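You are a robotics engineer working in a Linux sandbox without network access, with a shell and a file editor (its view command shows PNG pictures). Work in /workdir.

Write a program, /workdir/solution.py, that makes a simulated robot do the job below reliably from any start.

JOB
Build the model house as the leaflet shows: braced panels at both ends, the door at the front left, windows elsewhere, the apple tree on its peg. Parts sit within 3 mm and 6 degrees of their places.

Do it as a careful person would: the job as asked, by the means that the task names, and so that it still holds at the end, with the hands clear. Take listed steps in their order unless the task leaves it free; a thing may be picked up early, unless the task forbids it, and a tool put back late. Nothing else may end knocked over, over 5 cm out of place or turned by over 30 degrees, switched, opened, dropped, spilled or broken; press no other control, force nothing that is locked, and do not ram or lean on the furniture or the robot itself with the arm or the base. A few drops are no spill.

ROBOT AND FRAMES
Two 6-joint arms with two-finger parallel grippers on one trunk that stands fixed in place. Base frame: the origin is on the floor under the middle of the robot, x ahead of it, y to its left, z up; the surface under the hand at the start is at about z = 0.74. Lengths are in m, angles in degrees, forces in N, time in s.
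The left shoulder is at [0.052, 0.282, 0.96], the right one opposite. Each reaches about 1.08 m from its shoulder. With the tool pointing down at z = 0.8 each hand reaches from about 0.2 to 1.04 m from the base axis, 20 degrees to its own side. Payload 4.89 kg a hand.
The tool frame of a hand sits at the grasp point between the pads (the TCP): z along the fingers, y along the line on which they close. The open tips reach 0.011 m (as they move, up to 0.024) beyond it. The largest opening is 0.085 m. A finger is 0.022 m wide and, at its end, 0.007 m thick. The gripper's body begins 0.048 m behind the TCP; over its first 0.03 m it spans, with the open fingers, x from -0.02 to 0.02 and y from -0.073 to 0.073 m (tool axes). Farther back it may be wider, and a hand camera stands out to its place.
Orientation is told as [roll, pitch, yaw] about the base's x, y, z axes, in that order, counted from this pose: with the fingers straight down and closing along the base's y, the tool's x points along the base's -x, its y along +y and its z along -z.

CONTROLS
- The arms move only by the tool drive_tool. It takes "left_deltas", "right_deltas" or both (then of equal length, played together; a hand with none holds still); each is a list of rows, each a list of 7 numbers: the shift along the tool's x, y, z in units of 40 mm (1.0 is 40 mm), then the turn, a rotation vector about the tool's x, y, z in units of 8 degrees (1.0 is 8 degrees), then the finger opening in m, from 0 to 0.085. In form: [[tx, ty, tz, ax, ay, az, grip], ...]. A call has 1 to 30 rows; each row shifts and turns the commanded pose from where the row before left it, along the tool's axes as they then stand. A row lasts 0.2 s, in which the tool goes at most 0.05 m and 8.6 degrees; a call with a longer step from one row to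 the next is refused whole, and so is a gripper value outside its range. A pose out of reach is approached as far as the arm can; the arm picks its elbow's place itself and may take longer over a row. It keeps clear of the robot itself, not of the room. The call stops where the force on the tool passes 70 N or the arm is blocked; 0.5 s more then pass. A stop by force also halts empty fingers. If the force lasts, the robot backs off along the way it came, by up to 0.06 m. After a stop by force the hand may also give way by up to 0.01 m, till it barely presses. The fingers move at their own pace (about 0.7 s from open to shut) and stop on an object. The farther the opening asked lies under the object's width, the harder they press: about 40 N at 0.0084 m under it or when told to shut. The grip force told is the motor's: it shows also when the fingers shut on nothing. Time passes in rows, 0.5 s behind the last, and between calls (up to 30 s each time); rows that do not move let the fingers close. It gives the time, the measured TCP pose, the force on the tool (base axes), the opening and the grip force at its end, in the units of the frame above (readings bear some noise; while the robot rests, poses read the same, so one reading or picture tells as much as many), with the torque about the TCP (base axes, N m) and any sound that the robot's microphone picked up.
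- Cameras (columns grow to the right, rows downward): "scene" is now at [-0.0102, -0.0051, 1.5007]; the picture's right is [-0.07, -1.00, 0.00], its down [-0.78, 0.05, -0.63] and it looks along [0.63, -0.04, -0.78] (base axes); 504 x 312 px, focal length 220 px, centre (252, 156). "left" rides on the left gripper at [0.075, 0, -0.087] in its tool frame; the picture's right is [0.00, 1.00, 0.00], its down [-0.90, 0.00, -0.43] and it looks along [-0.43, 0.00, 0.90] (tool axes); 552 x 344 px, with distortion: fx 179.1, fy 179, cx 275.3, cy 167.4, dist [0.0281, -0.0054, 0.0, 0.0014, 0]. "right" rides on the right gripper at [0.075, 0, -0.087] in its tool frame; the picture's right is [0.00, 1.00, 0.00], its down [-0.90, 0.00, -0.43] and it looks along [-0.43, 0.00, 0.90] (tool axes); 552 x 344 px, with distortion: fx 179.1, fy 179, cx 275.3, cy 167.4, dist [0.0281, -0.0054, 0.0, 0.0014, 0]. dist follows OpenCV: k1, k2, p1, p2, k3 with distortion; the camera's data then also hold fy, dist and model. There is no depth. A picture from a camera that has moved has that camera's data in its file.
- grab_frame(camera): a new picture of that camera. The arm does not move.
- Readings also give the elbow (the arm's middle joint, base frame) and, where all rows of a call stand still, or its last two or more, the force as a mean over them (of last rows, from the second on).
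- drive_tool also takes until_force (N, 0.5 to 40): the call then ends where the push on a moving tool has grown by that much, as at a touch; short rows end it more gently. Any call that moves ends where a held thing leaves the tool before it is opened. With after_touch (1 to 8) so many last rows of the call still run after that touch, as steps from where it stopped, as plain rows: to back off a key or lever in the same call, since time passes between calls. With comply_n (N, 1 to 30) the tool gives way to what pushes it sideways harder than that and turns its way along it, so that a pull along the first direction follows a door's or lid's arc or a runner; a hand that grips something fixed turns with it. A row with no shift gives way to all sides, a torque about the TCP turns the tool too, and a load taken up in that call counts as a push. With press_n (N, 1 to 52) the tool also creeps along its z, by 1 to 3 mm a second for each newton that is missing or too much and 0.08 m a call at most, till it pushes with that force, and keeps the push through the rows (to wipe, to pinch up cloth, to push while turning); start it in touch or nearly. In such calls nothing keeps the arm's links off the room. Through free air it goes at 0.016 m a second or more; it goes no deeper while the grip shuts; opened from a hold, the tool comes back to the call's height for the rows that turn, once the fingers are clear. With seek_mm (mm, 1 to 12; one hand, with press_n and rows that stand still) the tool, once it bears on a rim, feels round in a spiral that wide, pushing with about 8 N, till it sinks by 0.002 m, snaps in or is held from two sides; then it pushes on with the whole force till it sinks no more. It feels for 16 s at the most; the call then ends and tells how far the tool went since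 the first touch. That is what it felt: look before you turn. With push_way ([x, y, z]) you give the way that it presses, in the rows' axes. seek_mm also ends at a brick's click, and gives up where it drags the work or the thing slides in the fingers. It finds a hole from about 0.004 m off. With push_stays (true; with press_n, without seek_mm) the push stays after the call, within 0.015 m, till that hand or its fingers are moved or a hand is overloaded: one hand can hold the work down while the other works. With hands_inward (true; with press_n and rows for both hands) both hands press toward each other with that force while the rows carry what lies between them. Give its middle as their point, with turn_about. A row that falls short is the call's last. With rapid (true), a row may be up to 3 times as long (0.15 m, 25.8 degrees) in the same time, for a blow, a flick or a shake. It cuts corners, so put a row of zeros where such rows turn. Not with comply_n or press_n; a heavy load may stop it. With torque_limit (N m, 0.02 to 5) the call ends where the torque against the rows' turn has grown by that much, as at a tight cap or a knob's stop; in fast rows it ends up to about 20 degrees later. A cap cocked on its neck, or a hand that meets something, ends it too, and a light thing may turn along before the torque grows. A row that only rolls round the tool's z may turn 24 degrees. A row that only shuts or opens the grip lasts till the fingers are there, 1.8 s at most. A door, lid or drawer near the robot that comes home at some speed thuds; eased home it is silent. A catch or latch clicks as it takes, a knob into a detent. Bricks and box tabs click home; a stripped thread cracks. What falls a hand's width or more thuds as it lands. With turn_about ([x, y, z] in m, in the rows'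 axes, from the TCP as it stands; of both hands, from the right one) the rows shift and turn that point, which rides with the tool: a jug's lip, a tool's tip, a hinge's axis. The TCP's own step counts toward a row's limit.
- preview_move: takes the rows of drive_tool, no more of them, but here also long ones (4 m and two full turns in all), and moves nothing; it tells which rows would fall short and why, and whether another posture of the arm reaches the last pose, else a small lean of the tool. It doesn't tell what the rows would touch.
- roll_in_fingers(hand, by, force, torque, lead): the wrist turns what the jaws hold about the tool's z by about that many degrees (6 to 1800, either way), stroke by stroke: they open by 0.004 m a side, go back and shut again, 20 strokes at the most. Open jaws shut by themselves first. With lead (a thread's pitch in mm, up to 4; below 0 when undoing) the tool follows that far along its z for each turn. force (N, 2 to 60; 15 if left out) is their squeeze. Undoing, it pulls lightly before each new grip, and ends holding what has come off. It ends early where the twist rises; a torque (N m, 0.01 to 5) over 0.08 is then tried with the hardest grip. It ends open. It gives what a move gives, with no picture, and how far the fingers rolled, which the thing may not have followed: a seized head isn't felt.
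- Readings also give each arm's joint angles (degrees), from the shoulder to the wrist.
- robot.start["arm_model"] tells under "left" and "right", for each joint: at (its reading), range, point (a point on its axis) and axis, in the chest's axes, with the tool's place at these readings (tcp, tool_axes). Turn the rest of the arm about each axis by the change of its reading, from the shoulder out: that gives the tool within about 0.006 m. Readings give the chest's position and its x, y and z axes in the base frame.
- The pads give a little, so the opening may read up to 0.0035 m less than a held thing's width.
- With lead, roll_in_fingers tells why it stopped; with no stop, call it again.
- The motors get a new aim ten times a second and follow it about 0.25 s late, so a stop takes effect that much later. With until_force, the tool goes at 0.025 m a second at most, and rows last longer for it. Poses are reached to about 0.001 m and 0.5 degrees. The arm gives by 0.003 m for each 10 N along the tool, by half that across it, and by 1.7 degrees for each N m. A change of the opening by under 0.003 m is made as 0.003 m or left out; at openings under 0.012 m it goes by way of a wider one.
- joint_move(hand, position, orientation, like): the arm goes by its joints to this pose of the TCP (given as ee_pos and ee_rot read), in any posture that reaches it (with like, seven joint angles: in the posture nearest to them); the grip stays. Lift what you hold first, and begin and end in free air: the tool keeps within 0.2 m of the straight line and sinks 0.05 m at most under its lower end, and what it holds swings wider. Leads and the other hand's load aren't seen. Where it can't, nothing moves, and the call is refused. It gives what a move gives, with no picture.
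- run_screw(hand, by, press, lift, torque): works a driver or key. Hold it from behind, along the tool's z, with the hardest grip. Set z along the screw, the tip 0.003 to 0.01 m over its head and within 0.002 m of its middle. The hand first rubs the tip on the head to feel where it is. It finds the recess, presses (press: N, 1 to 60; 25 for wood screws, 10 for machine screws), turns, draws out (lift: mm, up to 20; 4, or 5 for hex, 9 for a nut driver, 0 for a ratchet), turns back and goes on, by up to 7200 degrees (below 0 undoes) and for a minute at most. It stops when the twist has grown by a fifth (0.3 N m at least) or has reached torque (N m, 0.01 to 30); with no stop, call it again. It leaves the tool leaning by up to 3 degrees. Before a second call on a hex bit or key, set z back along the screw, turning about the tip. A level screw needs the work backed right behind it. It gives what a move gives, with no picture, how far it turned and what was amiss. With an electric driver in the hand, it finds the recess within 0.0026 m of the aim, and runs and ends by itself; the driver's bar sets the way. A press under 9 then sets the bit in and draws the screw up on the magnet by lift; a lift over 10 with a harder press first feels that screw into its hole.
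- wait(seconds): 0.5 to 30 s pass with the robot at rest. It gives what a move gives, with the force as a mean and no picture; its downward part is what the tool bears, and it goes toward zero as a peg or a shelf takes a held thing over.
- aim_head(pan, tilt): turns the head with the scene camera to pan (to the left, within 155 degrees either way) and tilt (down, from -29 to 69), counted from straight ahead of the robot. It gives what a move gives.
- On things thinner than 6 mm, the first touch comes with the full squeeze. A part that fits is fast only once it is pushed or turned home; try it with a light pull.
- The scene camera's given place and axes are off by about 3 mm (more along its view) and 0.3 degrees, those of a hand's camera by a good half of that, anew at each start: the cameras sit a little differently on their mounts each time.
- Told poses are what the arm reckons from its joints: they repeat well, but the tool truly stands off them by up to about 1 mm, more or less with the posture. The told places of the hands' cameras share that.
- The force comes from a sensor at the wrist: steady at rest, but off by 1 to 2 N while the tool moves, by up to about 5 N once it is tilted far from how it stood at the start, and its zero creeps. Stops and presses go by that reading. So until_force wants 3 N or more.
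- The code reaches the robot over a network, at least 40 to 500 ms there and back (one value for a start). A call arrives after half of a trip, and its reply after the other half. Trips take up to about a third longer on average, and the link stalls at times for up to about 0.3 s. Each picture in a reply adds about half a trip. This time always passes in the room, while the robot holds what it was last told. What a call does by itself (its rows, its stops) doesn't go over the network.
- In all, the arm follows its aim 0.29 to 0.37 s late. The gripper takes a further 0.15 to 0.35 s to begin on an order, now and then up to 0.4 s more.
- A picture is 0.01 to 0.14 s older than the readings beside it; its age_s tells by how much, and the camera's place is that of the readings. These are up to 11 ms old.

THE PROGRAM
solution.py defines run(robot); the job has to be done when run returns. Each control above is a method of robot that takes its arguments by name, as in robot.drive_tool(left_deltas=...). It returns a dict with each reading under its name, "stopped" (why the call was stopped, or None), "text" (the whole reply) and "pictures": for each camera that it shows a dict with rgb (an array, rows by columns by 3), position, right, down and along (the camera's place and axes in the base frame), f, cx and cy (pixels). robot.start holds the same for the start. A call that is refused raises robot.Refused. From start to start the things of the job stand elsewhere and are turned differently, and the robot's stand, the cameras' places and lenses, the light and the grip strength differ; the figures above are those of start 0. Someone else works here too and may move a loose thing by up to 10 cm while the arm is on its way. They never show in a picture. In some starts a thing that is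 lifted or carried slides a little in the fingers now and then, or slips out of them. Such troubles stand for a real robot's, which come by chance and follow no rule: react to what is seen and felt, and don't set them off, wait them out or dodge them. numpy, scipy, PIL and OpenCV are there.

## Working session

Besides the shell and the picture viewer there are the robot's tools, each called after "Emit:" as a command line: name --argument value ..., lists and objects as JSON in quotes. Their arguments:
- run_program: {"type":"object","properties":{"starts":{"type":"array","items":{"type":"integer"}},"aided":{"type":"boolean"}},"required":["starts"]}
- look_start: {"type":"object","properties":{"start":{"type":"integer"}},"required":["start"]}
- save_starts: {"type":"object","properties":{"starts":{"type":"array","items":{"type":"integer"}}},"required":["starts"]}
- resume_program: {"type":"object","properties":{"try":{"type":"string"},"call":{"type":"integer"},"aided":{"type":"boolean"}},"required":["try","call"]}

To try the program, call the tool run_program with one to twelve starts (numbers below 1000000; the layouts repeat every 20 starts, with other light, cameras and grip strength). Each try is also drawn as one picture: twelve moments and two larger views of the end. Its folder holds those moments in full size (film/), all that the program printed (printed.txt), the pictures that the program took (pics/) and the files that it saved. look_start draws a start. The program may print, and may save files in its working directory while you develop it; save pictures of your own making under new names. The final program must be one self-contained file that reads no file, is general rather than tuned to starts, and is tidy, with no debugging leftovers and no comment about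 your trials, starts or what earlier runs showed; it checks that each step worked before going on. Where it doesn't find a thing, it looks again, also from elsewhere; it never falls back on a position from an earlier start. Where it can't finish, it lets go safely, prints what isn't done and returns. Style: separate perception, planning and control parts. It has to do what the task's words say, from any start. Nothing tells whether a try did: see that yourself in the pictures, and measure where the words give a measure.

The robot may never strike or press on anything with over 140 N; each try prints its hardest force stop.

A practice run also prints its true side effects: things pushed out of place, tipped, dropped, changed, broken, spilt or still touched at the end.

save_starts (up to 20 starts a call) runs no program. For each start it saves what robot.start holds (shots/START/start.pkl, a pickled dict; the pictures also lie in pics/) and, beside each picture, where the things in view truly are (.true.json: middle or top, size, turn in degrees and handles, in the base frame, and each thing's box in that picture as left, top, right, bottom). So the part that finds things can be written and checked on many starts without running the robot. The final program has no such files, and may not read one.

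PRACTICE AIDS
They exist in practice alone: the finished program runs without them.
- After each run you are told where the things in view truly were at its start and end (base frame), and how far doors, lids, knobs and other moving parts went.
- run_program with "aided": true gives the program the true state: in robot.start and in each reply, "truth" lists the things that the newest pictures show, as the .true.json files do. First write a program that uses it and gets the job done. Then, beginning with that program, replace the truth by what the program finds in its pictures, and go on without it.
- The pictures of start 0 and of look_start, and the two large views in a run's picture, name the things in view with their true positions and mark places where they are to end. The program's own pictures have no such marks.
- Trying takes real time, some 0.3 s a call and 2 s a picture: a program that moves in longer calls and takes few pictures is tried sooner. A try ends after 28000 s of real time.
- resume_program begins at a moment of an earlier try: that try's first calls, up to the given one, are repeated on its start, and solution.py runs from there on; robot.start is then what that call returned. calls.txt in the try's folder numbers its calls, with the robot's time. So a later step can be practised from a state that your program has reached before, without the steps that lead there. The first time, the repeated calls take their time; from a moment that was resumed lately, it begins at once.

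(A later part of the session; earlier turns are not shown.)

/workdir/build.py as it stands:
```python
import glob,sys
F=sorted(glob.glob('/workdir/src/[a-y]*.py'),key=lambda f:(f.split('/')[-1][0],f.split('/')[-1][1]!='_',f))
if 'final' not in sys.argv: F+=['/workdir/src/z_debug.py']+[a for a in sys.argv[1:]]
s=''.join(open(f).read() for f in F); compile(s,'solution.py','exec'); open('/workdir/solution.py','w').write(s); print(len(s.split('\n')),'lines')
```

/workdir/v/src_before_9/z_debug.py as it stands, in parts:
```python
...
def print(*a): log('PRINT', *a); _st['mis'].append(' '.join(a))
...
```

```bash
cd /workdir; python build.py final; cut -c1-230 runs/036*/log.txt | grep -v "follow \(roof\|ridge\|chimney\)"
```

```text
2322 lines
1231.8   follow base True p4 d[0.4 0.1 0.0|0.0 0.0 0.1] [1.41 1.68] e0.88 
1231.8 ROOF ro:[-0.7 -0.3] ri:[-0.1 -1.1] ch:[-0.4 -0.9] ch:[-0.3  0.5]
1231.8 DO install 19 apple tree right g[ 0.  0. 64.] w41 lean 0>0  p4 real 1133
1251.8   follow base True p5 d[-0.3 -0.1 0.0|0.0 0.0 -0.1] [0.45 0.49] e0.93 
1262.8   follow apple tree True p7 d[-0.1 0.1 -0.0|0.0 0.0 0.0] [0.96 1.76] e0.82 
1281.7   held p8 [-0.24 -2.33 -0.45] [2.73 0.16 0.  ] w0.0416 [0.59 0.86] e0.39 
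1281.7   follow base True p8 d[-0.1 0.0 0.0|0.0 0.0 -0.1] [0.31 0.36] e0.92 
1288.8   lower d[-0.2 -1.0 -0.6|-0.3 -0.1 -0.0] F [1.1, 0.8, 0.6] [-0.02, 0.1, 0.05]
1291.1   follow base True p9 d[0.0 0.2 0.0|0.0 0.0 0.1] [0.33 0.39] e0.91 
1291.1   follow apple tree True p9 d[-0.1 0.8 0.0|0.0 0.0 0.0] [0.51 0.88] e0.71 
1313.5   follow base True p13 d[0.3 0.0 0.0|0.0 0.0 0.0] [1.26 1.55] e0.87 
1313.5   follow apple tree True p13 d[-0.1 -0.4 0.0|0.0 0.0 0.0] [1.28 1.86] e0.69 
1313.5 ROOF ro:[-0.6 -0.4] ri:[-0.1 -1.1] ch:[-0.4 -1.1] ch:[-0.3  0.6] ap:[-0.   0.4]
1313.5 FINAL po:0.2/1 po:0.3/1 po:0.1/0 po:0.3/0 po:0.2/2 po:0.6/0 br:0.8/0 br:1.0/0 wi:0.2/1 wi:1.0/0 wi:0.9/1 do:0.9/0 lo:0.8/0 ga:0.5/0 ga:0.4/1 ro:0.7/0 ri:1.2/0 ch:1.1/0 ch:0.7/1 ap:0.4/0
1313.5 PRINT The house is built.
```

```bash
cd /workdir; md5sum solution.py; cp solution.py v/final5.py; awk 'length>120{print FILENAME": "FNR": "length}' solution.py; python -m pyflakes solution.py 2>&1 | head; grep -n "open(\|pickle\|truth\|log(\|imwrite" solution.py; diff v/final4.py solution.py
```

```text
2651c6150e0b2b3b79a80088ef1e1784  solution.py
python3.13: No module named pyflakes
571:BURNT_OUT = np.log(248 + 8)
703:        table[..., material] = np.log(density)
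709:    logs = np.log(cv2.GaussianBlur(rgb, (0, 0), 0.6) + 8)
97a98,102
> def apart(a, b):
>     """How far two poses lie from each other; a degree counts as a millimetre."""
>     return np.linalg.norm(a[:3, 3] - b[:3, 3]) + MM * turn_between(a, b)
> 
> 
1030,1031c1035,1036
< def find_held(shape, pose, view, axes, pads, steady):
<     """The pose of a part in the fingers, which may have slid and swung between the pads.
---
> def find_held(shape, pose, view, axes, pads, doubt, rounded):
>     """The pose of a part in the fingers, which may have slid and swung between the pads, and rolled if it is round.
1033c1038
<     If it has not, steady is how far it may still lie from the given pose along and about the tool's axes.
---
>     If it has done none of that, doubt scales how far it may still lie from the given pose.
1034a1040,1041
>     sway, rolls = (2.0, (-12, -6, 0, 6, 12)) if rounded else (0.25, (0,))
>     steady = doubt * np.array([0.4 * MM, 0.25 * MM, 0.4 * MM, sway, sway, 0.2])
1036,1037c1043,1044
<     starts = [nudged(pose, np.concatenate([way * MM * down, angle * axes[:, 1]]), pads)
<               for way in range(-4, 22, 2) for angle in (-7, -3.5, 0, 3.5, 7)]
---
>     starts = [nudged(pose, np.concatenate([way * MM * down, axes @ (roll, angle, 0)]), pads)
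>               for way in range(-4, 22, 2) for angle in (-7, -3.5, 0, 3.5, 7) for roll in rolls]
1039c1046,1047
<     poses += [refine(shape, start, [view], [0.5 * MM, 0.25 * MM, MM, 0.2, 1, 0.2], axes, pads) for start in starts]
---
>     poses += [refine(shape, start, [view], [0.5 * MM, 0.25 * MM, MM, 0.8 * sway, 1, 0.2], axes, pads)
>               for start in starts]
1386a1395
> CARRYING_GAP = 0.06
1390c1399,1401
< SPHERE = 0.063 * unit(np.array([p for p in itertools.product((-1, 0, 1), (-1, 0, 1), (-1, 0)) if any(p)]))
---
> # The lower half of a ball that encloses a joint of the arm, at points close enough for no part to fit between them.
> BOWL = MM * np.array([(x, y, -np.sqrt(74 ** 2 - x ** 2 - y ** 2))
>                       for x, y in itertools.product(range(-72, 73, 8), repeat=2) if np.hypot(x, y) < 74])
1411c1422
<     return (spine(joints[2:])[:, None] + SPHERE).reshape(-1, 3)
---
>     return (spine(joints[2:-1])[:, None] + BOWL).reshape(-1, 3)
1512a1524,1525
>         if any(apart(tool, pose) < 0.06 for tool in tools for pose in arm.blocked_at):
>             return None
1522c1535
<         lift = max(0.06, hover + 0.02)
---
>         lift = max(CARRYING_GAP, hover + 0.02)
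1738,1739c1751,1752
<         """The way to a pose: straight up, across above everything on the way, and straight down."""
<         start, cloud, floor = arm.pose, EMPTY_HAND, FLYING_HEIGHT
---
>         """The way to the air above a pose: straight up, then across above everything; a load gets more room."""
>         start, cloud, floor, room = arm.pose, EMPTY_HAND, FLYING_HEIGHT, 0.022
1741c1754,1755
<             cloud, floor = np.vstack([hand_cloud(arm.width), carry(arm.hold, arm.load.shape.cloud)]), TABLE_Z + 0.035
---
>             cloud = np.vstack([hand_cloud(arm.width), carry(arm.hold, arm.load.shape.cloud)])
>             floor, room = TABLE_Z + CARRYING_GAP, 0.032
1753c1767
<             clearances = [relief.clearance(points) - 0.022, points[:, 2].min() - floor]
---
>             clearances = [relief.clearance(points) - room, points[:, 2].min() - floor]
1760c1774
<         return [flight[0], *flight[:-1:2], flight[-1], flight[-1], goal]
---
>         return [flight[0], *flight[:-1:2], flight[-1], flight[-1]]
1788a1803
>         self.blocked_at = []
1819a1835,1836
>             if reply["stopped"] and "blocked" in reply["stopped"]:
>                 self.blocked_at.append(self.pose)
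1833,1834c1850,1851
<     def go(self, *goals):
<         """Moves through free air; if it can't get there, it goes back the way it came."""
---
>     def go(self, *goals, gently=False):
>         """Moves through what should be free air, the last leg gently if asked; failing that, it feels its way back."""
1836c1853
<         stopped = self.drive(goals)
---
>         stopped = (self.drive(goals[:-1]) or self.creep(goals[-1])) if gently else self.drive(goals)
1838c1855
<             stopped = self.drive(goals[-1:], until_force=8)
---
>             stopped = self.creep(goals[-1])
1841,1842c1858,1859
<             nearest = np.argmin([np.linalg.norm(p[:3, 3] - place) + MM * turn_between(p, self.pose) for p in way])
<             self.drive(way[:max(nearest, 1)][::-1])
---
>             leg = np.argmin([apart(a, self.pose) + apart(self.pose, b) - apart(a, b) for a, b in zip(way, goals)])
>             self.creep(*reversed(way[1:leg + 1] or way[:1]))
1844a1862,1865
>     def creep(self, *goals):
>         """Moves slowly where no touch is expected, and gives the reason if it was stopped."""
>         return self.drive(goals, 0.005, until_force=8)
> 
1846,1847c1867,1873
<         """Moves gently until it gets there or touches something; true at a touch."""
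<         return self.drive(goals, stride, until_force=force) is not None
---
>         """Moves gently until it gets there or the hand touches something; true at a touch."""
>         start = self.pose
>         stopped = self.drive(goals, stride, until_force=force)
>         if stopped and "blocked" in stopped:
>             self.creep(start)
>             raise Mishap(f"the {self.side} arm was blocked", self.load, place=start[:3, 3])
>         return stopped is not None
1870c1896
<         self.feel(raised(self.pose, TABLE_Z + 0.02 - self.pose[2, 3]), stride=0.005)
---
>         self.drive([raised(self.pose, TABLE_Z + 0.02 - self.pose[2, 3])], 0.005, until_force=4)
1902c1928
<                 arm.go(route[0])
---
>                 arm.drive(route[:1])
1904c1930
<         arm.go(*route)
---
>         arm.go(*route, goal, gently=route[-1][2, 3] > goal[2, 3] + MM)
1950,1953c1976,1977
<         sway = 2.0 if arm.load.kind is TREE else 0.25
<         steady = doubt * np.array([0.4 * MM, 0.25 * MM, 0.4 * MM, sway, sway, 0.2])
<         arm.load.pose = find_held(arm.load.shape, arm.pose @ arm.hold, view,
<                                   arm.pose[:3, :3], carry(arm.pose, arm.grip.contact), steady)
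---
>         arm.load.pose = find_held(arm.load.shape, arm.pose @ arm.hold, view, arm.pose[:3, :3],
>                                   carry(arm.pose, arm.grip.contact), doubt, arm.load.kind is TREE)
2004a2029,2030
>             if scene.relief([part]).clearance(carry(goal @ inverse(arm.hold), hand_cloud(arm.width))) < -0.002:
>                 raise Mishap(f"the {part.kind.name} hangs askew in the fingers", part)
2046c2072
<         self.travel(arm, raised(goal @ inverse(arm.hold), 0.03))
---
>         self.travel(arm, raised(goal @ inverse(arm.hold), CARRYING_GAP))
2048c2074,2076
<         arm.feel(raised(goal @ inverse(arm.hold), 0.012), raised(goal @ inverse(arm.hold), -0.008), force=3.5)
---
>         tool = goal @ inverse(arm.hold)
>         if not arm.feel(raised(tool, 0.03), force=8):
>             arm.feel(raised(tool, 0.012), raised(tool, -0.008), force=3.5)
2058c2086
<         taker.go(backed(part.pose @ grip.pose, grip.retreat))
---
>         taker.go(backed(part.pose @ grip.pose, grip.retreat), gently=True)
2089c2117
<         """Sets down whatever the hands hold; where no free place is in reach, right below them."""
---
>         """Sets down whatever the hands hold; where no free place can be reached, right below them."""
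2093,2097c2121,2122
<             if arm.load:
<                 goal = self.planner.resting_place(arm)
<                 if goal is None:
<                     arm.set_down()
<                 else:
---
>             try:
>                 if arm.load and (goal := self.planner.resting_place(arm)) is not None:
2098a2124,2126
>             finally:
>                 if arm.load:
>                     arm.set_down()
```

Emit:
run_program --starts '[5000,5001,5002,5003,5004,5005,5006,5007,5008,5009]'

```text
start 5000: the program ran to its end; ended at 1209 s after 569 calls; force stops 0; side effects: none; picture: runs/037_start5000/film.png
truly, at the start (base frame, m): slate base middle [0.615, -0.002, 0.755], turned -90.0 degrees; grooved post middle [0.438, -0.284, 0.783], turned -142.0 degrees; grooved post middle [0.509, -0.14, 0.783], turned -90.0 degrees; grooved post middle [0.622, -0.459, 0.783], turned 83.0 degrees; grooved post middle [0.423, -0.181, 0.783], turned 45.0 degrees; grooved post middle [0.534, -0.187, 0.783], turned 46.0 degrees; grooved post middle [0.507, -0.472, 0.783], turned -151.0 degrees; braced panel middle [0.701, -0.296, 0.779], turned -98.0 degrees; braced panel middle [0.763, -0.214, 0.779], turned -98.0 degrees; window panel middle [0.75, -0.303, 0.779], turned -98.0 degrees; window panel middle [0.651, -0.289, 0.779], turned -98.0 degrees; window panel middle [0.714, -0.207, 0.779], turned -98.0 degrees; door panel middle [0.664, -0.2, 0.779], turned -98.0 degrees; loft floor middle [0.557, 0.272, 0.752], turned -86.0 degrees; gable middle [0.572, -0.388, 0.771], turned -104.0 degrees; gable middle [0.723, -0.423, 0.771], turned -106.0 degrees
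truly, at the end (base frame, m): slate base middle [0.615, -0.002, 0.755], turned -90.0 degrees; grooved post middle [0.577, 0.091, 0.801], turned -90.0 degrees; grooved post middle [0.577, 0.015, 0.801], turned 90.0 degrees; grooved post middle [0.653, -0.061, 0.801], turned 90.0 degrees; grooved post middle [0.577, -0.061, 0.801], turned -90.0 degrees; braced panel middle [0.616, -0.061, 0.803], turned 0.0 degrees; window panel middle [0.577, -0.024, 0.803], turned -90.0 degrees; door panel middle [0.577, 0.053, 0.803], turned -91.0 degrees; loft floor middle [0.616, 0.014, 0.849], turned -90.0 degrees; gable middle [0.615, -0.063, 0.874], turned -90.0 degrees; thatched roof middle [0.615, 0.014, 0.889], turned 90.0 degrees; chimney middle [0.616, 0.092, 0.948], turned 0.0 degrees; chimney middle [0.615, -0.065, 0.948], turned 90.0 degrees; iris strip middle [0.616, 0.014, 0.94], turned -90.0 degrees; apple tree middle [0.563, -0.113, 0.794], turned 55.0 degrees
Looking again: the fingers did not close on the loft floor as planned.
The house is built.

start 5001: the program ran to its end; ended at 1236 s after 577 calls; force stops 0; side effects: none; picture: runs/037_start5001/film.png
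truly, at the start (base frame, m): slate base middle [0.615, -0.152, 0.755], turned -90.0 degrees; grooved post middle [0.915, -0.453, 0.783], turned 1.0 degrees; grooved post middle [0.752, -0.147, 0.783], turned -24.0 degrees; grooved post middle [0.561, -0.543, 0.783], turned 160.0 degrees; grooved post middle [0.621, -0.634, 0.783], turned -31.0 degrees; grooved post middle [0.801, -0.59, 0.783], turned -138.0 degrees; grooved post middle [0.836, -0.465, 0.783], turned 32.0 degrees; braced panel middle [0.715, -0.45, 0.779], turned -90.0 degrees; braced panel middle [0.765, -0.36, 0.779], turned -90.0 degrees; window panel middle [0.765, -0.45, 0.779], turned -90.0 degrees; window panel middle [0.665, -0.45, 0.779], turned -90.0 degrees; window panel middle [0.715, -0.36, 0.779], turned -90.0 degrees; door panel middle [0.665, -0.36, 0.779], turned -90.0 degrees; loft floor middle [0.499, 0.096, 0.752], turned -159.0 degrees; gable middle [0.56, -0.45, 0.771], turned -106.0 degrees; gable middle [0.706, -0.573, 0.771], turned -87.0 degrees
truly, at the end (base frame, m): slate base middle [0.615, -0.152, 0.755], turned -90.0 degrees; grooved post middle [0.577, -0.059, 0.801], turned 0.0 degrees; grooved post middle [0.653, -0.211, 0.801], turned 180.0 degrees; grooved post middle [0.577, -0.211, 0.801], turned 0.0 degrees; grooved post middle [0.577, -0.134, 0.801], turned -90.0 degrees; braced panel middle [0.615, -0.211, 0.803], turned 0.0 degrees; window panel middle [0.576, -0.172, 0.803], turned -90.0 degrees; door panel middle [0.577, -0.096, 0.803], turned -90.0 degrees; loft floor middle [0.615, -0.135, 0.849], turned -90.0 degrees; gable middle [0.616, -0.211, 0.874], turned -90.0 degrees; thatched roof middle [0.615, -0.135, 0.889], turned -90.0 degrees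; chimney middle [0.615, -0.057, 0.948], turned -179.0 degrees; chimney middle [0.616, -0.213, 0.948], turned 0.0 degrees; iris strip middle [0.615, -0.135, 0.94], turned 90.0 degrees; apple tree middle [0.563, -0.262, 0.794], turned 7.0 degrees
The house is built.

start 5002: the program ran to its end; ended at 1168 s after 561 calls; force stops 0; side effects: none; picture: runs/037_start5002/film.png
truly, at the start (base frame, m): slate base middle [0.407, 0.046, 0.755], turned 168.0 degrees; grooved post middle [0.484, -0.269, 0.783], turned -17.0 degrees; grooved post middle [0.508, -0.227, 0.783], turned -7.0 degrees; grooved post middle [0.64, -0.023, 0.783], turned 53.0 degrees; grooved post middle [0.437, -0.157, 0.783], turned -171.0 degrees; grooved post middle [0.748, -0.385, 0.783], turned 42.0 degrees; grooved post middle [0.656, -0.484, 0.783], turned -65.0 degrees; braced panel middle [0.679, -0.297, 0.779], turned -92.0 degrees; braced panel middle [0.732, -0.209, 0.779], turned -92.0 degrees; window panel middle [0.729, -0.299, 0.779], turned -92.0 degrees; window panel middle [0.629, -0.296, 0.779], turned -92.0 degrees; window panel middle [0.682, -0.207, 0.779], turned -92.0 degrees; door panel middle [0.632, -0.206, 0.779], turned -92.0 degrees; loft floor middle [0.425, 0.324, 0.752], turned -138.0 degrees; gable middle [0.499, -0.319, 0.771], turned -72.0 degrees; gable middle [0.554, -0.427, 0.771], turned -54.0 degrees
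truly, at the end (base frame, m): slate base middle [0.407, 0.046, 0.755], turned 168.0 degrees; grooved post middle [0.342, 0.021, 0.801], turned -12.0 degrees; grooved post middle [0.417, 0.005, 0.801], turned 78.0 degrees; grooved post middle [0.491, -0.01, 0.801], turned 168.0 degrees; grooved post middle [0.358, 0.095, 0.801], turned -12.0 degrees; braced panel middle [0.349, 0.058, 0.803], turned -102.0 degrees; window panel middle [0.379, 0.013, 0.803], turned -12.0 degrees; window panel middle [0.454, -0.002, 0.803], turned -12.0 degrees; loft floor middle [0.425, 0.042, 0.849], turned 168.0 degrees; thatched roof middle [0.424, 0.042, 0.889], turned 168.0 degrees; chimney middle [0.501, 0.026, 0.948], turned -102.0 degrees; chimney middle [0.348, 0.059, 0.948], turned 168.0 degrees; iris strip middle [0.425, 0.042, 0.94], turned -12.0 degrees; apple tree middle [0.31, 0.12, 0.794], turned 22.0 degrees
The house is built.

start 5003: the program ran to its end; ended at 1533 s after 693 calls; force stops 0; side effects: none; picture: runs/037_start5003/film.png
truly, at the start (base frame, m): slate base middle [0.47, -0.115, 0.755], turned 173.0 degrees; grooved post middle [0.694, -0.589, 0.783], turned 152.0 degrees; grooved post middle [0.842, -0.61, 0.783], turned 53.0 degrees; grooved post middle [0.654, -0.639, 0.783], turned -122.0 degrees; grooved post middle [0.477, -0.373, 0.783], turned 72.0 degrees; grooved post middle [0.658, -0.536, 0.783], turned -30.0 degrees; grooved post middle [0.393, -0.562, 0.783], turned -119.0 degrees; braced panel middle [0.704, -0.422, 0.779], turned -95.0 degrees; braced panel middle [0.762, -0.337, 0.779], turned -95.0 degrees; window panel middle [0.754, -0.426, 0.779], turned -95.0 degrees; window panel middle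 [0.654, -0.417, 0.779], turned -95.0 degrees; window panel middle [0.712, -0.332, 0.779], turned -95.0 degrees; door panel middle [0.662, -0.328, 0.779], turned -95.0 degrees; loft floor middle [0.46, 0.208, 0.752], turned 93.0 degrees; gable middle [0.513, -0.537, 0.771], turned -104.0 degrees; gable middle [0.821, -0.523, 0.771], turned -113.0 degrees
truly, at the end (base frame, m): slate base middle [0.47, -0.115, 0.755], turned 173.0 degrees; grooved post middle [0.417, -0.069, 0.801], turned -7.0 degrees; grooved post middle [0.557, -0.165, 0.801], turned 83.0 degrees; grooved post middle [0.407, -0.145, 0.801], turned -7.0 degrees; grooved post middle [0.482, -0.155, 0.801], turned -97.0 degrees; braced panel middle [0.412, -0.107, 0.803], turned -97.0 degrees; window panel middle [0.444, -0.151, 0.803], turned -7.0 degrees; window panel middle [0.519, -0.16, 0.803], turned -7.0 degrees; loft floor middle [0.488, -0.117, 0.849], turned -7.0 degrees; thatched roof middle [0.487, -0.117, 0.889], turned 172.0 degrees; chimney middle [0.41, -0.107, 0.948], turned 172.0 degrees; chimney middle [0.565, -0.127, 0.948], turned -8.0 degrees; iris strip middle [0.487, -0.117, 0.94], turned 173.0 degrees; apple tree middle [0.367, -0.048, 0.794], turned -86.0 degrees
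Looking again: the post slipped out of the fingers.
Looking again: the post slipped out of the fingers.
Looking again: the right hand did not get where it was sent.
The house is built.

start 5004: the program ran to its end; ended at 1070 s after 544 calls; force stops 0; side effects: none; picture: runs/037_start5004/film.png
truly, at the start (base frame, m): slate base middle [0.589, -0.008, 0.755], turned -84.0 degrees; grooved post middle [0.436, -0.417, 0.783], turned 19.0 degrees; grooved post middle [0.459, -0.361, 0.783], turned 162.0 degrees; grooved post middle [0.643, -0.417, 0.783], turned -123.0 degrees; grooved post middle [0.785, -0.284, 0.783], turned 147.0 degrees; grooved post middle [0.441, -0.115, 0.783], turned -139.0 degrees; grooved post middle [0.451, -0.468, 0.783], turned 22.0 degrees; braced panel middle [0.669, -0.314, 0.779], turned -90.0 degrees; braced panel middle [0.719, -0.224, 0.779], turned -90.0 degrees; window panel middle [0.719, -0.314, 0.779], turned -90.0 degrees; window panel middle [0.619, -0.313, 0.779], turned -90.0 degrees; window panel middle [0.669, -0.224, 0.779], turned -90.0 degrees; door panel middle [0.619, -0.223, 0.779], turned -90.0 degrees; loft floor middle [0.525, 0.258, 0.752], turned -14.0 degrees; gable middle [0.487, -0.285, 0.771], turned -64.0 degrees; gable middle [0.644, -0.491, 0.771], turned -75.0 degrees
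truly, at the end (base frame, m): slate base middle [0.589, -0.008, 0.755], turned -84.0 degrees; grooved post middle [0.549, 0.005, 0.801], turned 96.0 degrees; grooved post middle [0.633, -0.063, 0.801], turned -174.0 degrees; grooved post middle [0.541, 0.081, 0.801], turned -84.0 degrees; grooved post middle [0.557, -0.07, 0.801], turned 96.0 degrees; braced panel middle [0.595, -0.066, 0.803], turned 6.0 degrees; window panel middle [0.553, -0.033, 0.803], turned -84.0 degrees; door panel middle [0.545, 0.042, 0.803], turned -84.0 degrees; loft floor middle [0.587, 0.008, 0.849], turned -84.0 degrees; gable middle [0.595, -0.067, 0.874], turned -84.0 degrees; thatched roof middle [0.587, 0.009, 0.889], turned -84.0 degrees; chimney middle [0.595, -0.068, 0.948], turned -174.0 degrees; chimney middle [0.578, 0.086, 0.948], turned -174.0 degrees; iris strip middle [0.587, 0.009, 0.94], turned -84.0 degrees; apple tree middle [0.548, -0.123, 0.794], turned -147.0 degrees
The house is built.

start 5005: the program ran to its end; ended at 1230 s after 577 calls; force stops 0; side effects: none; picture: runs/037_start5005/film.png
truly, at the start (base frame, m): slate base middle [0.498, 0.019, 0.755], turned 177.0 degrees; grooved post middle [0.622, -0.179, 0.783], turned -78.0 degrees; grooved post middle [0.727, -0.418, 0.783], turned -175.0 degrees; grooved post middle [0.619, -0.098, 0.783], turned -95.0 degrees; grooved post middle [0.543, -0.226, 0.783], turned -91.0 degrees; grooved post middle [0.905, -0.226, 0.783], turned 179.0 degrees; grooved post middle [0.623, -0.275, 0.783], turned -53.0 degrees; braced panel middle [0.793, -0.287, 0.779], turned -83.0 degrees; braced panel middle [0.832, -0.191, 0.779], turned -83.0 degrees; window panel middle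 [0.843, -0.28, 0.779], turned -83.0 degrees; window panel middle [0.743, -0.293, 0.779], turned -83.0 degrees; window panel middle [0.782, -0.197, 0.779], turned -83.0 degrees; door panel middle [0.732, -0.203, 0.779], turned -83.0 degrees; loft floor middle [0.573, 0.327, 0.752], turned 103.0 degrees; gable middle [0.571, -0.353, 0.771], turned -68.0 degrees; gable middle [0.832, -0.389, 0.771], turned -55.0 degrees
truly, at the end (base frame, m): slate base middle [0.498, 0.019, 0.755], turned 177.0 degrees; grooved post middle [0.514, -0.02, 0.801], turned -92.0 degrees; grooved post middle [0.441, 0.059, 0.801], turned -93.0 degrees; grooved post middle [0.589, -0.024, 0.801], turned -93.0 degrees; grooved post middle [0.438, -0.017, 0.801], turned -93.0 degrees; braced panel middle [0.439, 0.021, 0.803], turned -92.0 degrees; window panel middle [0.476, -0.019, 0.803], turned -3.0 degrees; window panel middle [0.551, -0.022, 0.803], turned -2.0 degrees; loft floor middle [0.515, 0.017, 0.849], turned -2.0 degrees; thatched roof middle [0.515, 0.017, 0.889], turned 178.0 degrees; chimney middle [0.437, 0.02, 0.949], turned -92.0 degrees; chimney middle [0.593, 0.013, 0.948], turned 178.0 degrees; iris strip middle [0.515, 0.017, 0.94], turned -2.0 degrees; apple tree middle [0.39, 0.075, 0.794], turned -81.0 degrees
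Looking again: the door panel slipped out of the fingers.
The house is built.

start 5006: the program ran to its end; ended at 1062 s after 541 calls; force stops 0; side effects: none; picture: runs/037_start5006/film.png
truly, at the start (base frame, m): slate base middle [0.615, -0.102, 0.755], turned -90.0 degrees; grooved post middle [0.737, -0.148, 0.783], turned 118.0 degrees; grooved post middle [0.555, -0.302, 0.783], turned -34.0 degrees; grooved post middle [0.374, -0.339, 0.783], turned -145.0 degrees; grooved post middle [0.469, -0.139, 0.783], turned 22.0 degrees; grooved post middle [0.636, -0.328, 0.783], turned -150.0 degrees; grooved post middle [0.522, -0.405, 0.783], turned 53.0 degrees; braced panel middle [0.737, -0.422, 0.779], turned -89.0 degrees; braced panel middle [0.785, -0.331, 0.779], turned -89.0 degrees; window panel middle [0.787, -0.421, 0.779], turned -89.0 degrees; window panel middle [0.687, -0.423, 0.779], turned -89.0 degrees; window panel middle [0.735, -0.332, 0.779], turned -89.0 degrees; door panel middle [0.685, -0.333, 0.779], turned -89.0 degrees; loft floor middle [0.403, 0.106, 0.752], turned -131.0 degrees; gable middle [0.505, -0.472, 0.771], turned -114.0 degrees; gable middle [0.653, -0.587, 0.771], turned -71.0 degrees
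truly, at the end (base frame, m): slate base middle [0.615, -0.102, 0.755], turned -90.0 degrees; grooved post middle [0.653, -0.161, 0.801], turned 0.0 degrees; grooved post middle [0.577, -0.161, 0.801], turned -90.0 degrees; grooved post middle [0.577, -0.009, 0.801], turned -90.0 degrees; grooved post middle [0.577, -0.085, 0.801], turned 90.0 degrees; braced panel middle [0.615, -0.161, 0.803], turned 0.0 degrees; window panel middle [0.578, -0.123, 0.803], turned -90.0 degrees; door panel middle [0.577, -0.047, 0.803], turned -89.0 degrees; loft floor middle [0.615, -0.084, 0.849], turned -90.0 degrees; gable middle [0.615, -0.16, 0.874], turned -90.0 degrees; thatched roof middle [0.615, -0.085, 0.889], turned -90.0 degrees; chimney middle [0.615, -0.006, 0.948], turned 0.0 degrees; chimney middle [0.615, -0.163, 0.948], turned -180.0 degrees; iris strip middle [0.615, -0.085, 0.94], turned -90.0 degrees; apple tree middle [0.563, -0.213, 0.794], turned -7.0 degrees
The house is built.

start 5007: the program ran to its end; ended at 1238 s after 583 calls; force stops 0; side effects: none; picture: runs/037_start5007/film.png
truly, at the start (base frame, m): slate base middle [0.374, -0.017, 0.755], turned 6.0 degrees; grooved post middle [0.545, -0.209, 0.783], turned -10.0 degrees; grooved post middle [0.605, -0.059, 0.783], turned -45.0 degrees; grooved post middle [0.903, -0.397, 0.783], turned 29.0 degrees; grooved post middle [0.805, -0.339, 0.783], turned 152.0 degrees; grooved post middle [0.419, -0.17, 0.783], turned 50.0 degrees; grooved post middle [0.264, -0.252, 0.783], turned -16.0 degrees; braced panel middle [0.679, -0.326, 0.779], turned -91.0 degrees; braced panel middle [0.731, -0.237, 0.779], turned -91.0 degrees; window panel middle [0.729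, -0.327, 0.779], turned -91.0 degrees; window panel middle [0.629, -0.325, 0.779], turned -91.0 degrees; window panel middle [0.681, -0.236, 0.779], turned -91.0 degrees; door panel middle [0.631, -0.235, 0.779], turned -91.0 degrees; loft floor middle [0.325, 0.22, 0.752], turned 140.0 degrees; gable middle [0.535, -0.367, 0.771], turned -113.0 degrees; gable middle [0.638, -0.481, 0.771], turned -72.0 degrees
truly, at the end (base frame, m): slate base middle [0.374, -0.017, 0.755], turned 6.0 degrees; grooved post middle [0.437, -0.049, 0.801], turned 96.0 degrees; grooved post middle [0.361, -0.057, 0.801], turned -174.0 degrees; grooved post middle [0.277, 0.01, 0.801], turned 96.0 degrees; grooved post middle [0.285, -0.065, 0.801], turned 6.0 degrees; braced panel middle [0.281, -0.028, 0.803], turned -84.0 degrees; window panel middle [0.399, -0.053, 0.803], turned 6.0 degrees; door panel middle [0.322, -0.061, 0.803], turned 6.0 degrees; loft floor middle [0.357, -0.02, 0.849], turned -173.0 degrees; thatched roof middle [0.358, -0.02, 0.889], turned 6.0 degrees; chimney middle [0.28, -0.029, 0.948], turned -173.0 degrees; chimney middle [0.435, -0.012, 0.948], turned 7.0 degrees; iris strip middle [0.358, -0.02, 0.94], turned -174.0 degrees; apple tree middle [0.489, -0.057, 0.794], turned -45.0 degrees
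Looking again: the loft floor is not where it should be.
The house is built.

start 5008: the program ran to its end; ended at 1851 s after 797 calls; force stops 0; side effects: none; picture: runs/037_start5008/film.png
truly, at the start (base frame, m): slate base middle [0.615, -0.152, 0.755], turned -90.0 degrees; grooved post middle [0.764, -0.037, 0.783], turned 140.0 degrees; grooved post middle [0.824, -0.492, 0.783], turned -55.0 degrees; grooved post middle [0.473, -0.28, 0.783], turned 129.0 degrees; grooved post middle [0.398, -0.362, 0.783], turned 130.0 degrees; grooved post middle [0.634, -0.591, 0.783], turned 15.0 degrees; grooved post middle [0.599, -0.45, 0.783], turned -148.0 degrees; braced panel middle [0.715, -0.45, 0.779], turned -90.0 degrees; braced panel middle [0.765, -0.36, 0.779], turned -90.0 degrees; window panel middle [0.765, -0.45, 0.779], turned -90.0 degrees; window panel middle [0.665, -0.45, 0.779], turned -90.0 degrees; window panel middle [0.715, -0.36, 0.779], turned -90.0 degrees; door panel middle [0.665, -0.36, 0.779], turned -90.0 degrees; loft floor middle [0.487, 0.156, 0.752], turned -180.0 degrees; gable middle [0.474, -0.533, 0.771], turned -92.0 degrees; gable middle [0.615, -0.543, 0.771], turned -90.0 degrees
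truly, at the end (base frame, m): slate base middle [0.615, -0.152, 0.755], turned -90.0 degrees; grooved post middle [0.577, -0.135, 0.801], turned 0.0 degrees; grooved post middle [0.577, -0.058, 0.801], turned -180.0 degrees; grooved post middle [0.577, -0.211, 0.801], turned 90.0 degrees; grooved post middle [0.653, -0.211, 0.801], turned -90.0 degrees; braced panel middle [0.615, -0.211, 0.803], turned 0.0 degrees; window panel middle [0.576, -0.173, 0.803], turned -90.0 degrees; door panel middle [0.577, -0.096, 0.803], turned -90.0 degrees; loft floor middle [0.615, -0.135, 0.849], turned 90.0 degrees; gable middle [0.615, -0.211, 0.874], turned -90.0 degrees; thatched roof middle [0.616, -0.135, 0.889], turned -90.0 degrees; chimney middle [0.616, -0.057, 0.948], turned 0.0 degrees; chimney middle [0.615, -0.213, 0.948], turned 179.0 degrees; iris strip middle [0.615, -0.134, 0.94], turned 90.0 degrees; apple tree middle [0.563, -0.263, 0.794], turned -9.0 degrees
Looking again: the window panel slipped out of the fingers.
Looking again: the chimney is not where it should be.
Looking again: the fingers did not close on the chimney as planned.
The house is built.

start 5009: the program ran to its end; ended at 1412 s after 633 calls; force stops 0; side effects: none; picture: runs/037_start5009/film.png
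truly, at the start (base frame, m): slate base middle [0.565, -0.152, 0.755], turned -90.0 degrees; grooved post middle [0.352, -0.221, 0.783], turned 71.0 degrees; grooved post middle [0.429, -0.204, 0.783], turned -1.0 degrees; grooved post middle [0.413, -0.253, 0.783], turned 167.0 degrees; grooved post middle [0.51, -0.633, 0.783], turned -109.0 degrees; grooved post middle [0.451, -0.355, 0.783], turned -6.0 degrees; grooved post middle [0.304, -0.511, 0.783], turned 55.0 degrees; braced panel middle [0.632, -0.45, 0.779], turned -94.0 degrees; braced panel middle [0.688, -0.364, 0.779], turned -94.0 degrees; window panel middle [0.682, -0.454, 0.779], turned -94.0 degrees; window panel middle [0.582, -0.447, 0.779], turned -94.0 degrees; window panel middle [0.638, -0.36, 0.779], turned -94.0 degrees; door panel middle [0.588, -0.357, 0.779], turned -94.0 degrees; loft floor middle [0.429, 0.111, 0.752], turned -99.0 degrees; gable middle [0.489, -0.518, 0.771], turned -96.0 degrees; gable middle [0.769, -0.527, 0.771], turned -121.0 degrees
truly, at the end (base frame, m): slate base middle [0.565, -0.152, 0.755], turned -90.0 degrees; grooved post middle [0.603, -0.211, 0.801], turned 90.0 degrees; grooved post middle [0.527, -0.211, 0.801], turned -90.0 degrees; grooved post middle [0.527, -0.059, 0.801], turned 0.0 degrees; grooved post middle [0.527, -0.135, 0.801], turned 90.0 degrees; braced panel middle [0.565, -0.21, 0.803], turned 0.0 degrees; window panel middle [0.527, -0.173, 0.803], turned -89.0 degrees; door panel middle [0.527, -0.097, 0.803], turned -90.0 degrees; loft floor middle [0.565, -0.136, 0.849], turned -90.0 degrees; gable middle [0.564, -0.211, 0.874], turned -90.0 degrees; thatched roof middle [0.565, -0.135, 0.889], turned 90.0 degrees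; chimney middle [0.565, -0.214, 0.948], turned -90.0 degrees; chimney middle [0.565, -0.057, 0.948], turned 180.0 degrees; iris strip middle [0.564, -0.135, 0.94], turned -91.0 degrees; apple tree middle [0.513, -0.263, 0.794], turned -132.0 degrees
Looking again: the roof slipped out of the fingers.
Looking again: the roof slipped out of the fingers.
The house is built.
```

```bash
cd /workdir && md5sum solution.py v/final5.py && ls runs | tail -15 && ls runs/037_start5000 && ls runs/037_start5000/film && wc -l solution.py && cat chk.py | head -80
```

```text
2651c6150e0b2b3b79a80088ef1e1784  solution.py
2651c6150e0b2b3b79a80088ef1e1784  v/final5.py
033_start4016
033_start4017
034_start4017
035_start4017
036_start4015
037_start5000
037_start5001
037_start5002
037_start5003
037_start5004
037_start5005
037_start5006
037_start5007
037_start5008
037_start5009
calls.txt
film
film.png
pics
printed.txt
solution.py
00_0s.png
01_40s.png
02_108s.png
03_160s.png
04_228s.png
05_316s.png
06_391s.png
07_538s.png
08_750s.png
09_924s.png
10_1085s.png
11_1209s.png
2321 solution.py
"""python chk.py < pasted 'truly, at the end' lines : offsets of the listed parts from their places"""
import sys,re,numpy as np
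SE={'grooved post':[(x,y,801,90) for x in(-76,0,76) for y in(-38,38)],'braced panel':[(-76,0,803,180,90),(76,0,803,180,90)],
'window panel':[(-38,38,803,180),(38,38,803,180),(38,-38,803,180)],'door panel':[(-38,-38,803,180)],'loft floor':[(0,0,849,180)],'gable':[(-76,0,874,180),(76,0,874,180)],
'thatched roof':[(0,0,889,180)],'iris strip':[(0,0,940,180)],'chimney':[(-78,0,948,90),(78,0,948,90)],'apple tree':[(128,-52,794,1e-9)]}
for line in sys.stdin:
    T=[(n.strip(),np.array([x,y,z],float)*1000,float(a)) for n,x,y,z,a in re.findall(r'([a-z ]+) middle \[([-\d.]+), ([-\d.]+), ([-\d.]+)\], turned ([-\d.]+)',line)]
    if not T: continue
    _,b,ya=T[0]; best=None
    for d in np.linspace(-.5,.5,11):
        c,s=np.cos(np.radians(ya+d)),np.sin(np.radians(ya+d)); R=np.array([[c,-s],[s,c]]); o=b[:2]-17.5*R[:,0]; out=[]
        for n,p,a in T[1:]:
            if n not in SE: continue
            q=np.r_[(p[:2]-o)@R,p[2]]; e=min(SE[n],key=lambda e:np.linalg.norm(q-e[:3]))
            out.append((np.linalg.norm(q-e[:3]),abs((a-ya-(e[4] if len(e)>4 else 0)+e[3]/2)%e[3]-e[3]/2),n))
        k=sum(x[0]**2 for x in out)
        if best is None or k<best[0]: best=(k,out)
    w=max(best[1]); print(line[:12].split(':')[0],len(best[1]),'parts; worst %.1f mm (%s), worst turn %.0f deg'%(w[0],w[2],max(x[1] for x in best[1])))
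```

```bash
cd /workdir && python -c "
from PIL import Image
import glob
for s in range(5000,5010):
    im=Image.open(f'runs/037_start{s}/film.png'); print(s, im.size)
"; cat runs/037_start5003/printed.txt; cat t_end.py | head -60
```

```text
5000 (1280, 1000)
5001 (1280, 1000)
5002 (1280, 1000)
5003 (1280, 1000)
5004 (1280, 1000)
5005 (1280, 1000)
5006 (1280, 1000)
5007 (1280, 1000)
5008 (1280, 1000)
5009 (1280, 1000)
Looking again: the post slipped out of the fingers.
Looking again: the post slipped out of the fingers.
Looking again: the right hand did not get where it was sent.
The house is built.
exec(open('/workdir/dev.py').read())
def measure(run,bx,by,yaw):
    P=sorted(glob.glob(f'/workdir/runs/{run}/pics/*.png'),key=lambda f:int(f.split('/')[-1].split('_')[0]))[-4:]
    views=[V(p[len('/workdir/runs/'):-4]) for p in P]
    base=upright(bx,by,TABLE_Z,yaw)@upright(-0.0175)
    table=Thing(Shape([box(3000,3000,(-30,0),TABLE)]),upright(.6,0,TABLE_Z))
    parts=[Thing(s.kind.shape,base@s.pose,s.kind) for s in SEATS]; B=Thing(BASE.shape,base,BASE)
    for v in views: v.expect([table])
    whole=Shape(BASE.shape.solids+[Solid(carry(SEATS[15].pose,s.points)/MM,s.material) for s in ROOF.shape.solids])
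    for v in views: v.expect([table]+[p for p in parts if p.kind is not ROOF])
    mount,base=find_mount(whole,base,views)
    for v in views: v.pose=v.told@mount
    out=[]
    for i in (16,17,18,19):
        for v in views: v.expect([table,B]+[p for p in parts if p is not parts[i]])
        goal=base@SEATS[i].pose; best=None
        for dz in (0,.006,.012):
            p=refine(parts[i].shape,raised(goal,dz),views,[.002,.002,.004,1,1,0 if i==19 else 2]); q=quality(parts[i].shape,p,views)
            if best is None or q>best[0]: best=(q,p)
        p=best[1]; out.append('%s %s tilt %.1f'%(parts[i].kind.name[:5],np.round((carry(p,parts[i].shape.middle)-carry(goal,parts[i].shape.middle))*1000,1),tilt_of(p)))
    print(run,*out,sep=' | ')
if __name__=='__main__':
    for a in sys.argv[1:]:
        r,*n=a.split(','); measure(r,*map(float,n))
```

View /workdir/runs/037_start5000/film.png

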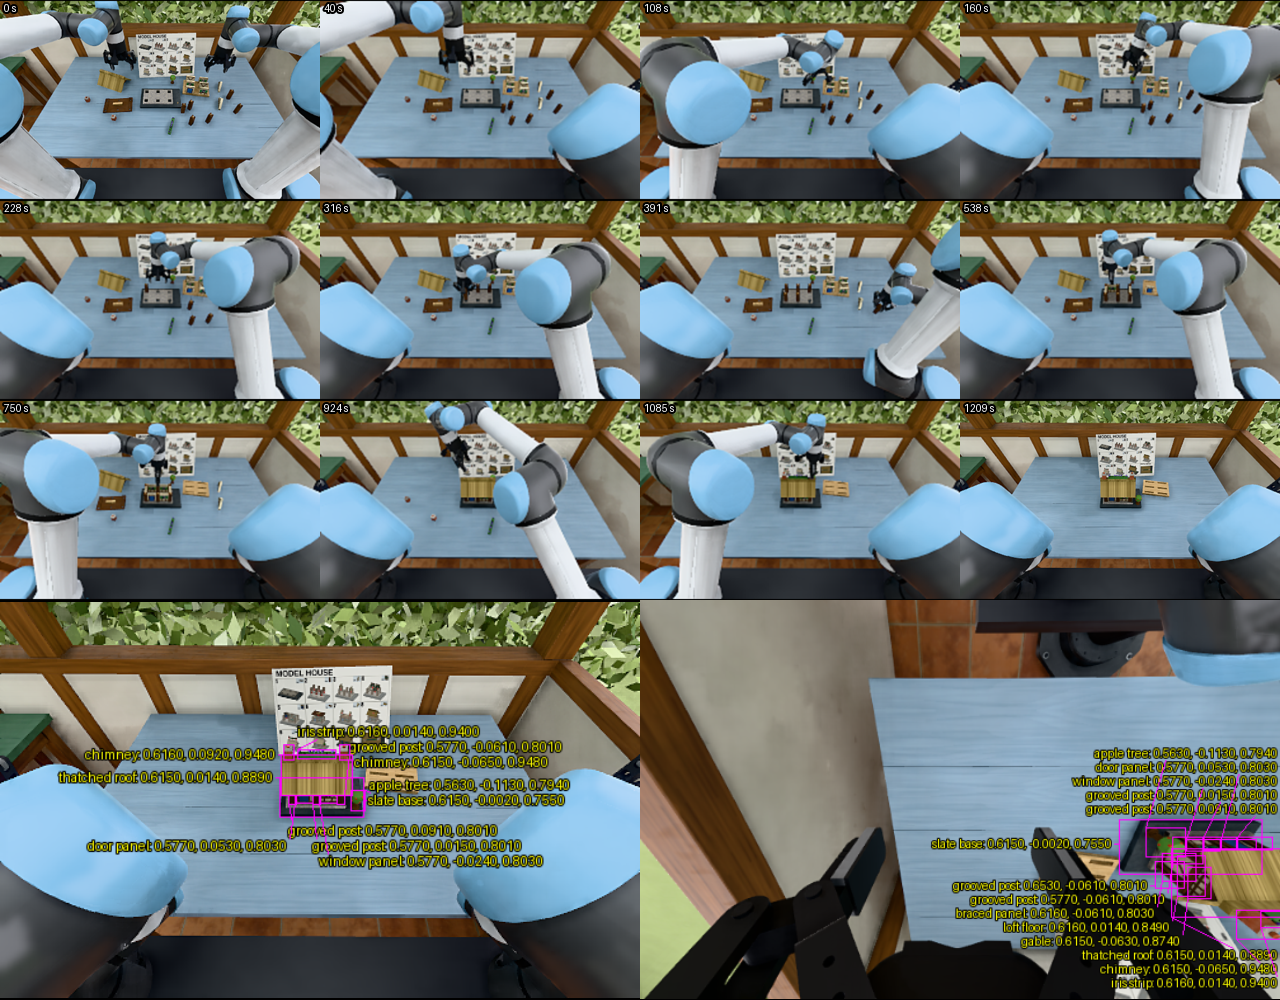

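```bash
cd /workdir && python -c "
from PIL import Image, ImageDraw
import glob
W=Image.new('RGB',(1512,4*312),'white')
for k,s in enumerate(range(5000,5010)):
    f=sorted(glob.glob(f'runs/037_start{s}/film/*.png'))[-1]
    im=Image.open(f).convert('RGB'); print(s,f,im.size)
    im=im.resize((504,312)); ImageDraw.Draw(im).text((4,4),str(s),fill='red')
    W.paste(im,((k%3)*504,(k//3)*312))
W.save('v/end037.png')
"; PYTHONPATH=$PYTHONPATH:. timeout 550 python t_end.py 037_start5000,.615,-.002,-90 037_start5001,.615,-.152,-90 037_start5002,.407,.046,168 037_start5003,.470,-.115,173 037_start5004,.589,-.008,-84 037_start5005,.498,.019,177 037_start5006,.615,-.102,-90 037_start5007,.374,-.017,6 037_start5008,.615,-.152,-90 037_start5009,.565,-.152,-90; md5sum solution.py
```

```text
5000 runs/037_start5000/film/11_1209s.png (640, 400)
5001 runs/037_start5001/film/11_1236s.png (640, 400)
5002 runs/037_start5002/film/11_1168s.png (640, 400)
5003 runs/037_start5003/film/11_1533s.png (640, 400)
5004 runs/037_start5004/film/11_1070s.png (640, 400)
5005 runs/037_start5005/film/11_1230s.png (640, 400)
5006 runs/037_start5006/film/11_1062s.png (640, 400)
5007 runs/037_start5007/film/11_1238s.png (640, 400)
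5008 runs/037_start5008/film/11_1851s.png (640, 400)
5009 runs/037_start5009/film/11_1412s.png (640, 400)
037_start5000 | ridge [ 0.7  0.2 -0. ] tilt 0.2 | chimn [ 0.7  0.5 -0.3] tilt 0.6 | chimn [ 0.1 -0.6 -0.2] tilt 0.9 | apple [-0.7  0.7  0.9] tilt 0.8
037_start5001 | ridge [-0.6  0.2 -0.2] tilt 0.3 | chimn [ 0.1  0.4 -0.5] tilt 0.8 | chimn [-0.1 -0.8 -0.4] tilt 0.3 | apple [-1.2  0.3  0.6] tilt 0.4
037_start5002 | ridge [ 0.2 -0.1  0.2] tilt 0.4 | chimn [ 0.6 -0.2 -0.5] tilt 0.5 | chimn [-0.4  0.5 -0.3] tilt 0.2 | apple [-0.2  0.4  0.9] tilt 0.3
037_start5003 | ridge [0.2 0.3 0.2] tilt 0.7 | chimn [ 0.2 -0.  -0.4] tilt 0.1 | chimn [ 0.2  0.2 -0.3] tilt 0.5 | apple [-0.4  0.5  0.8] tilt 0.2
037_start5004 | ridge [-0.1 -0.3 -0. ] tilt 0.5 | chimn [-0.  -0.2 -0.6] tilt 0.9 | chimn [-0.3 -0.3 -0.5] tilt 0.5 | apple [-0.8  0.7  0.4] tilt 0.3
037_start5005 | ridge [ 0.4 -0.6  0.4] tilt 0.6 | chimn [ 0.4 -0.4 -0.3] tilt 0.5 | chimn [-0.6 -0.3 -0.3] tilt 0.4 | apple [1.1 0.6 0.9] tilt 0.5
037_start5006 | ridge [-0.1  0.   0.1] tilt 0.2 | chimn [-0.5  1.  -0.2] tilt 0.5 | chimn [-0.4 -0.3 -0.3] tilt 0.7 | apple [-0.3 -0.3  0.3] tilt 0.6
037_start5007 | ridge [0.1 0.2 0.3] tilt 0.9 | chimn [ 0.  -0.4 -0. ] tilt 0.7 | chimn [ 0.1 -0.5  0. ] tilt 0.2 | apple [-0.9  0.8  0.9] tilt 0.8
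037_start5008 | ridge [-0.3  0.7  0.1] tilt 0.2 | chimn [ 0.5  0.1 -0.2] tilt 0.6 | chimn [ 0.1 -0.6 -0.5] tilt 0.2 | apple [-0.8 -0.7  0.3] tilt 0.6
037_start5009 | ridge [-0.5  0.4  0.1] tilt 0.3 | chimn [-0.   0.1 -0.2] tilt 1.0 | chimn [ 0.1 -0.7 -0.3] tilt 0.7 | apple [ 0.  -0.1  0.3] tilt 0.7
2651c6150e0b2b3b79a80088ef1e1784  solution.py
```

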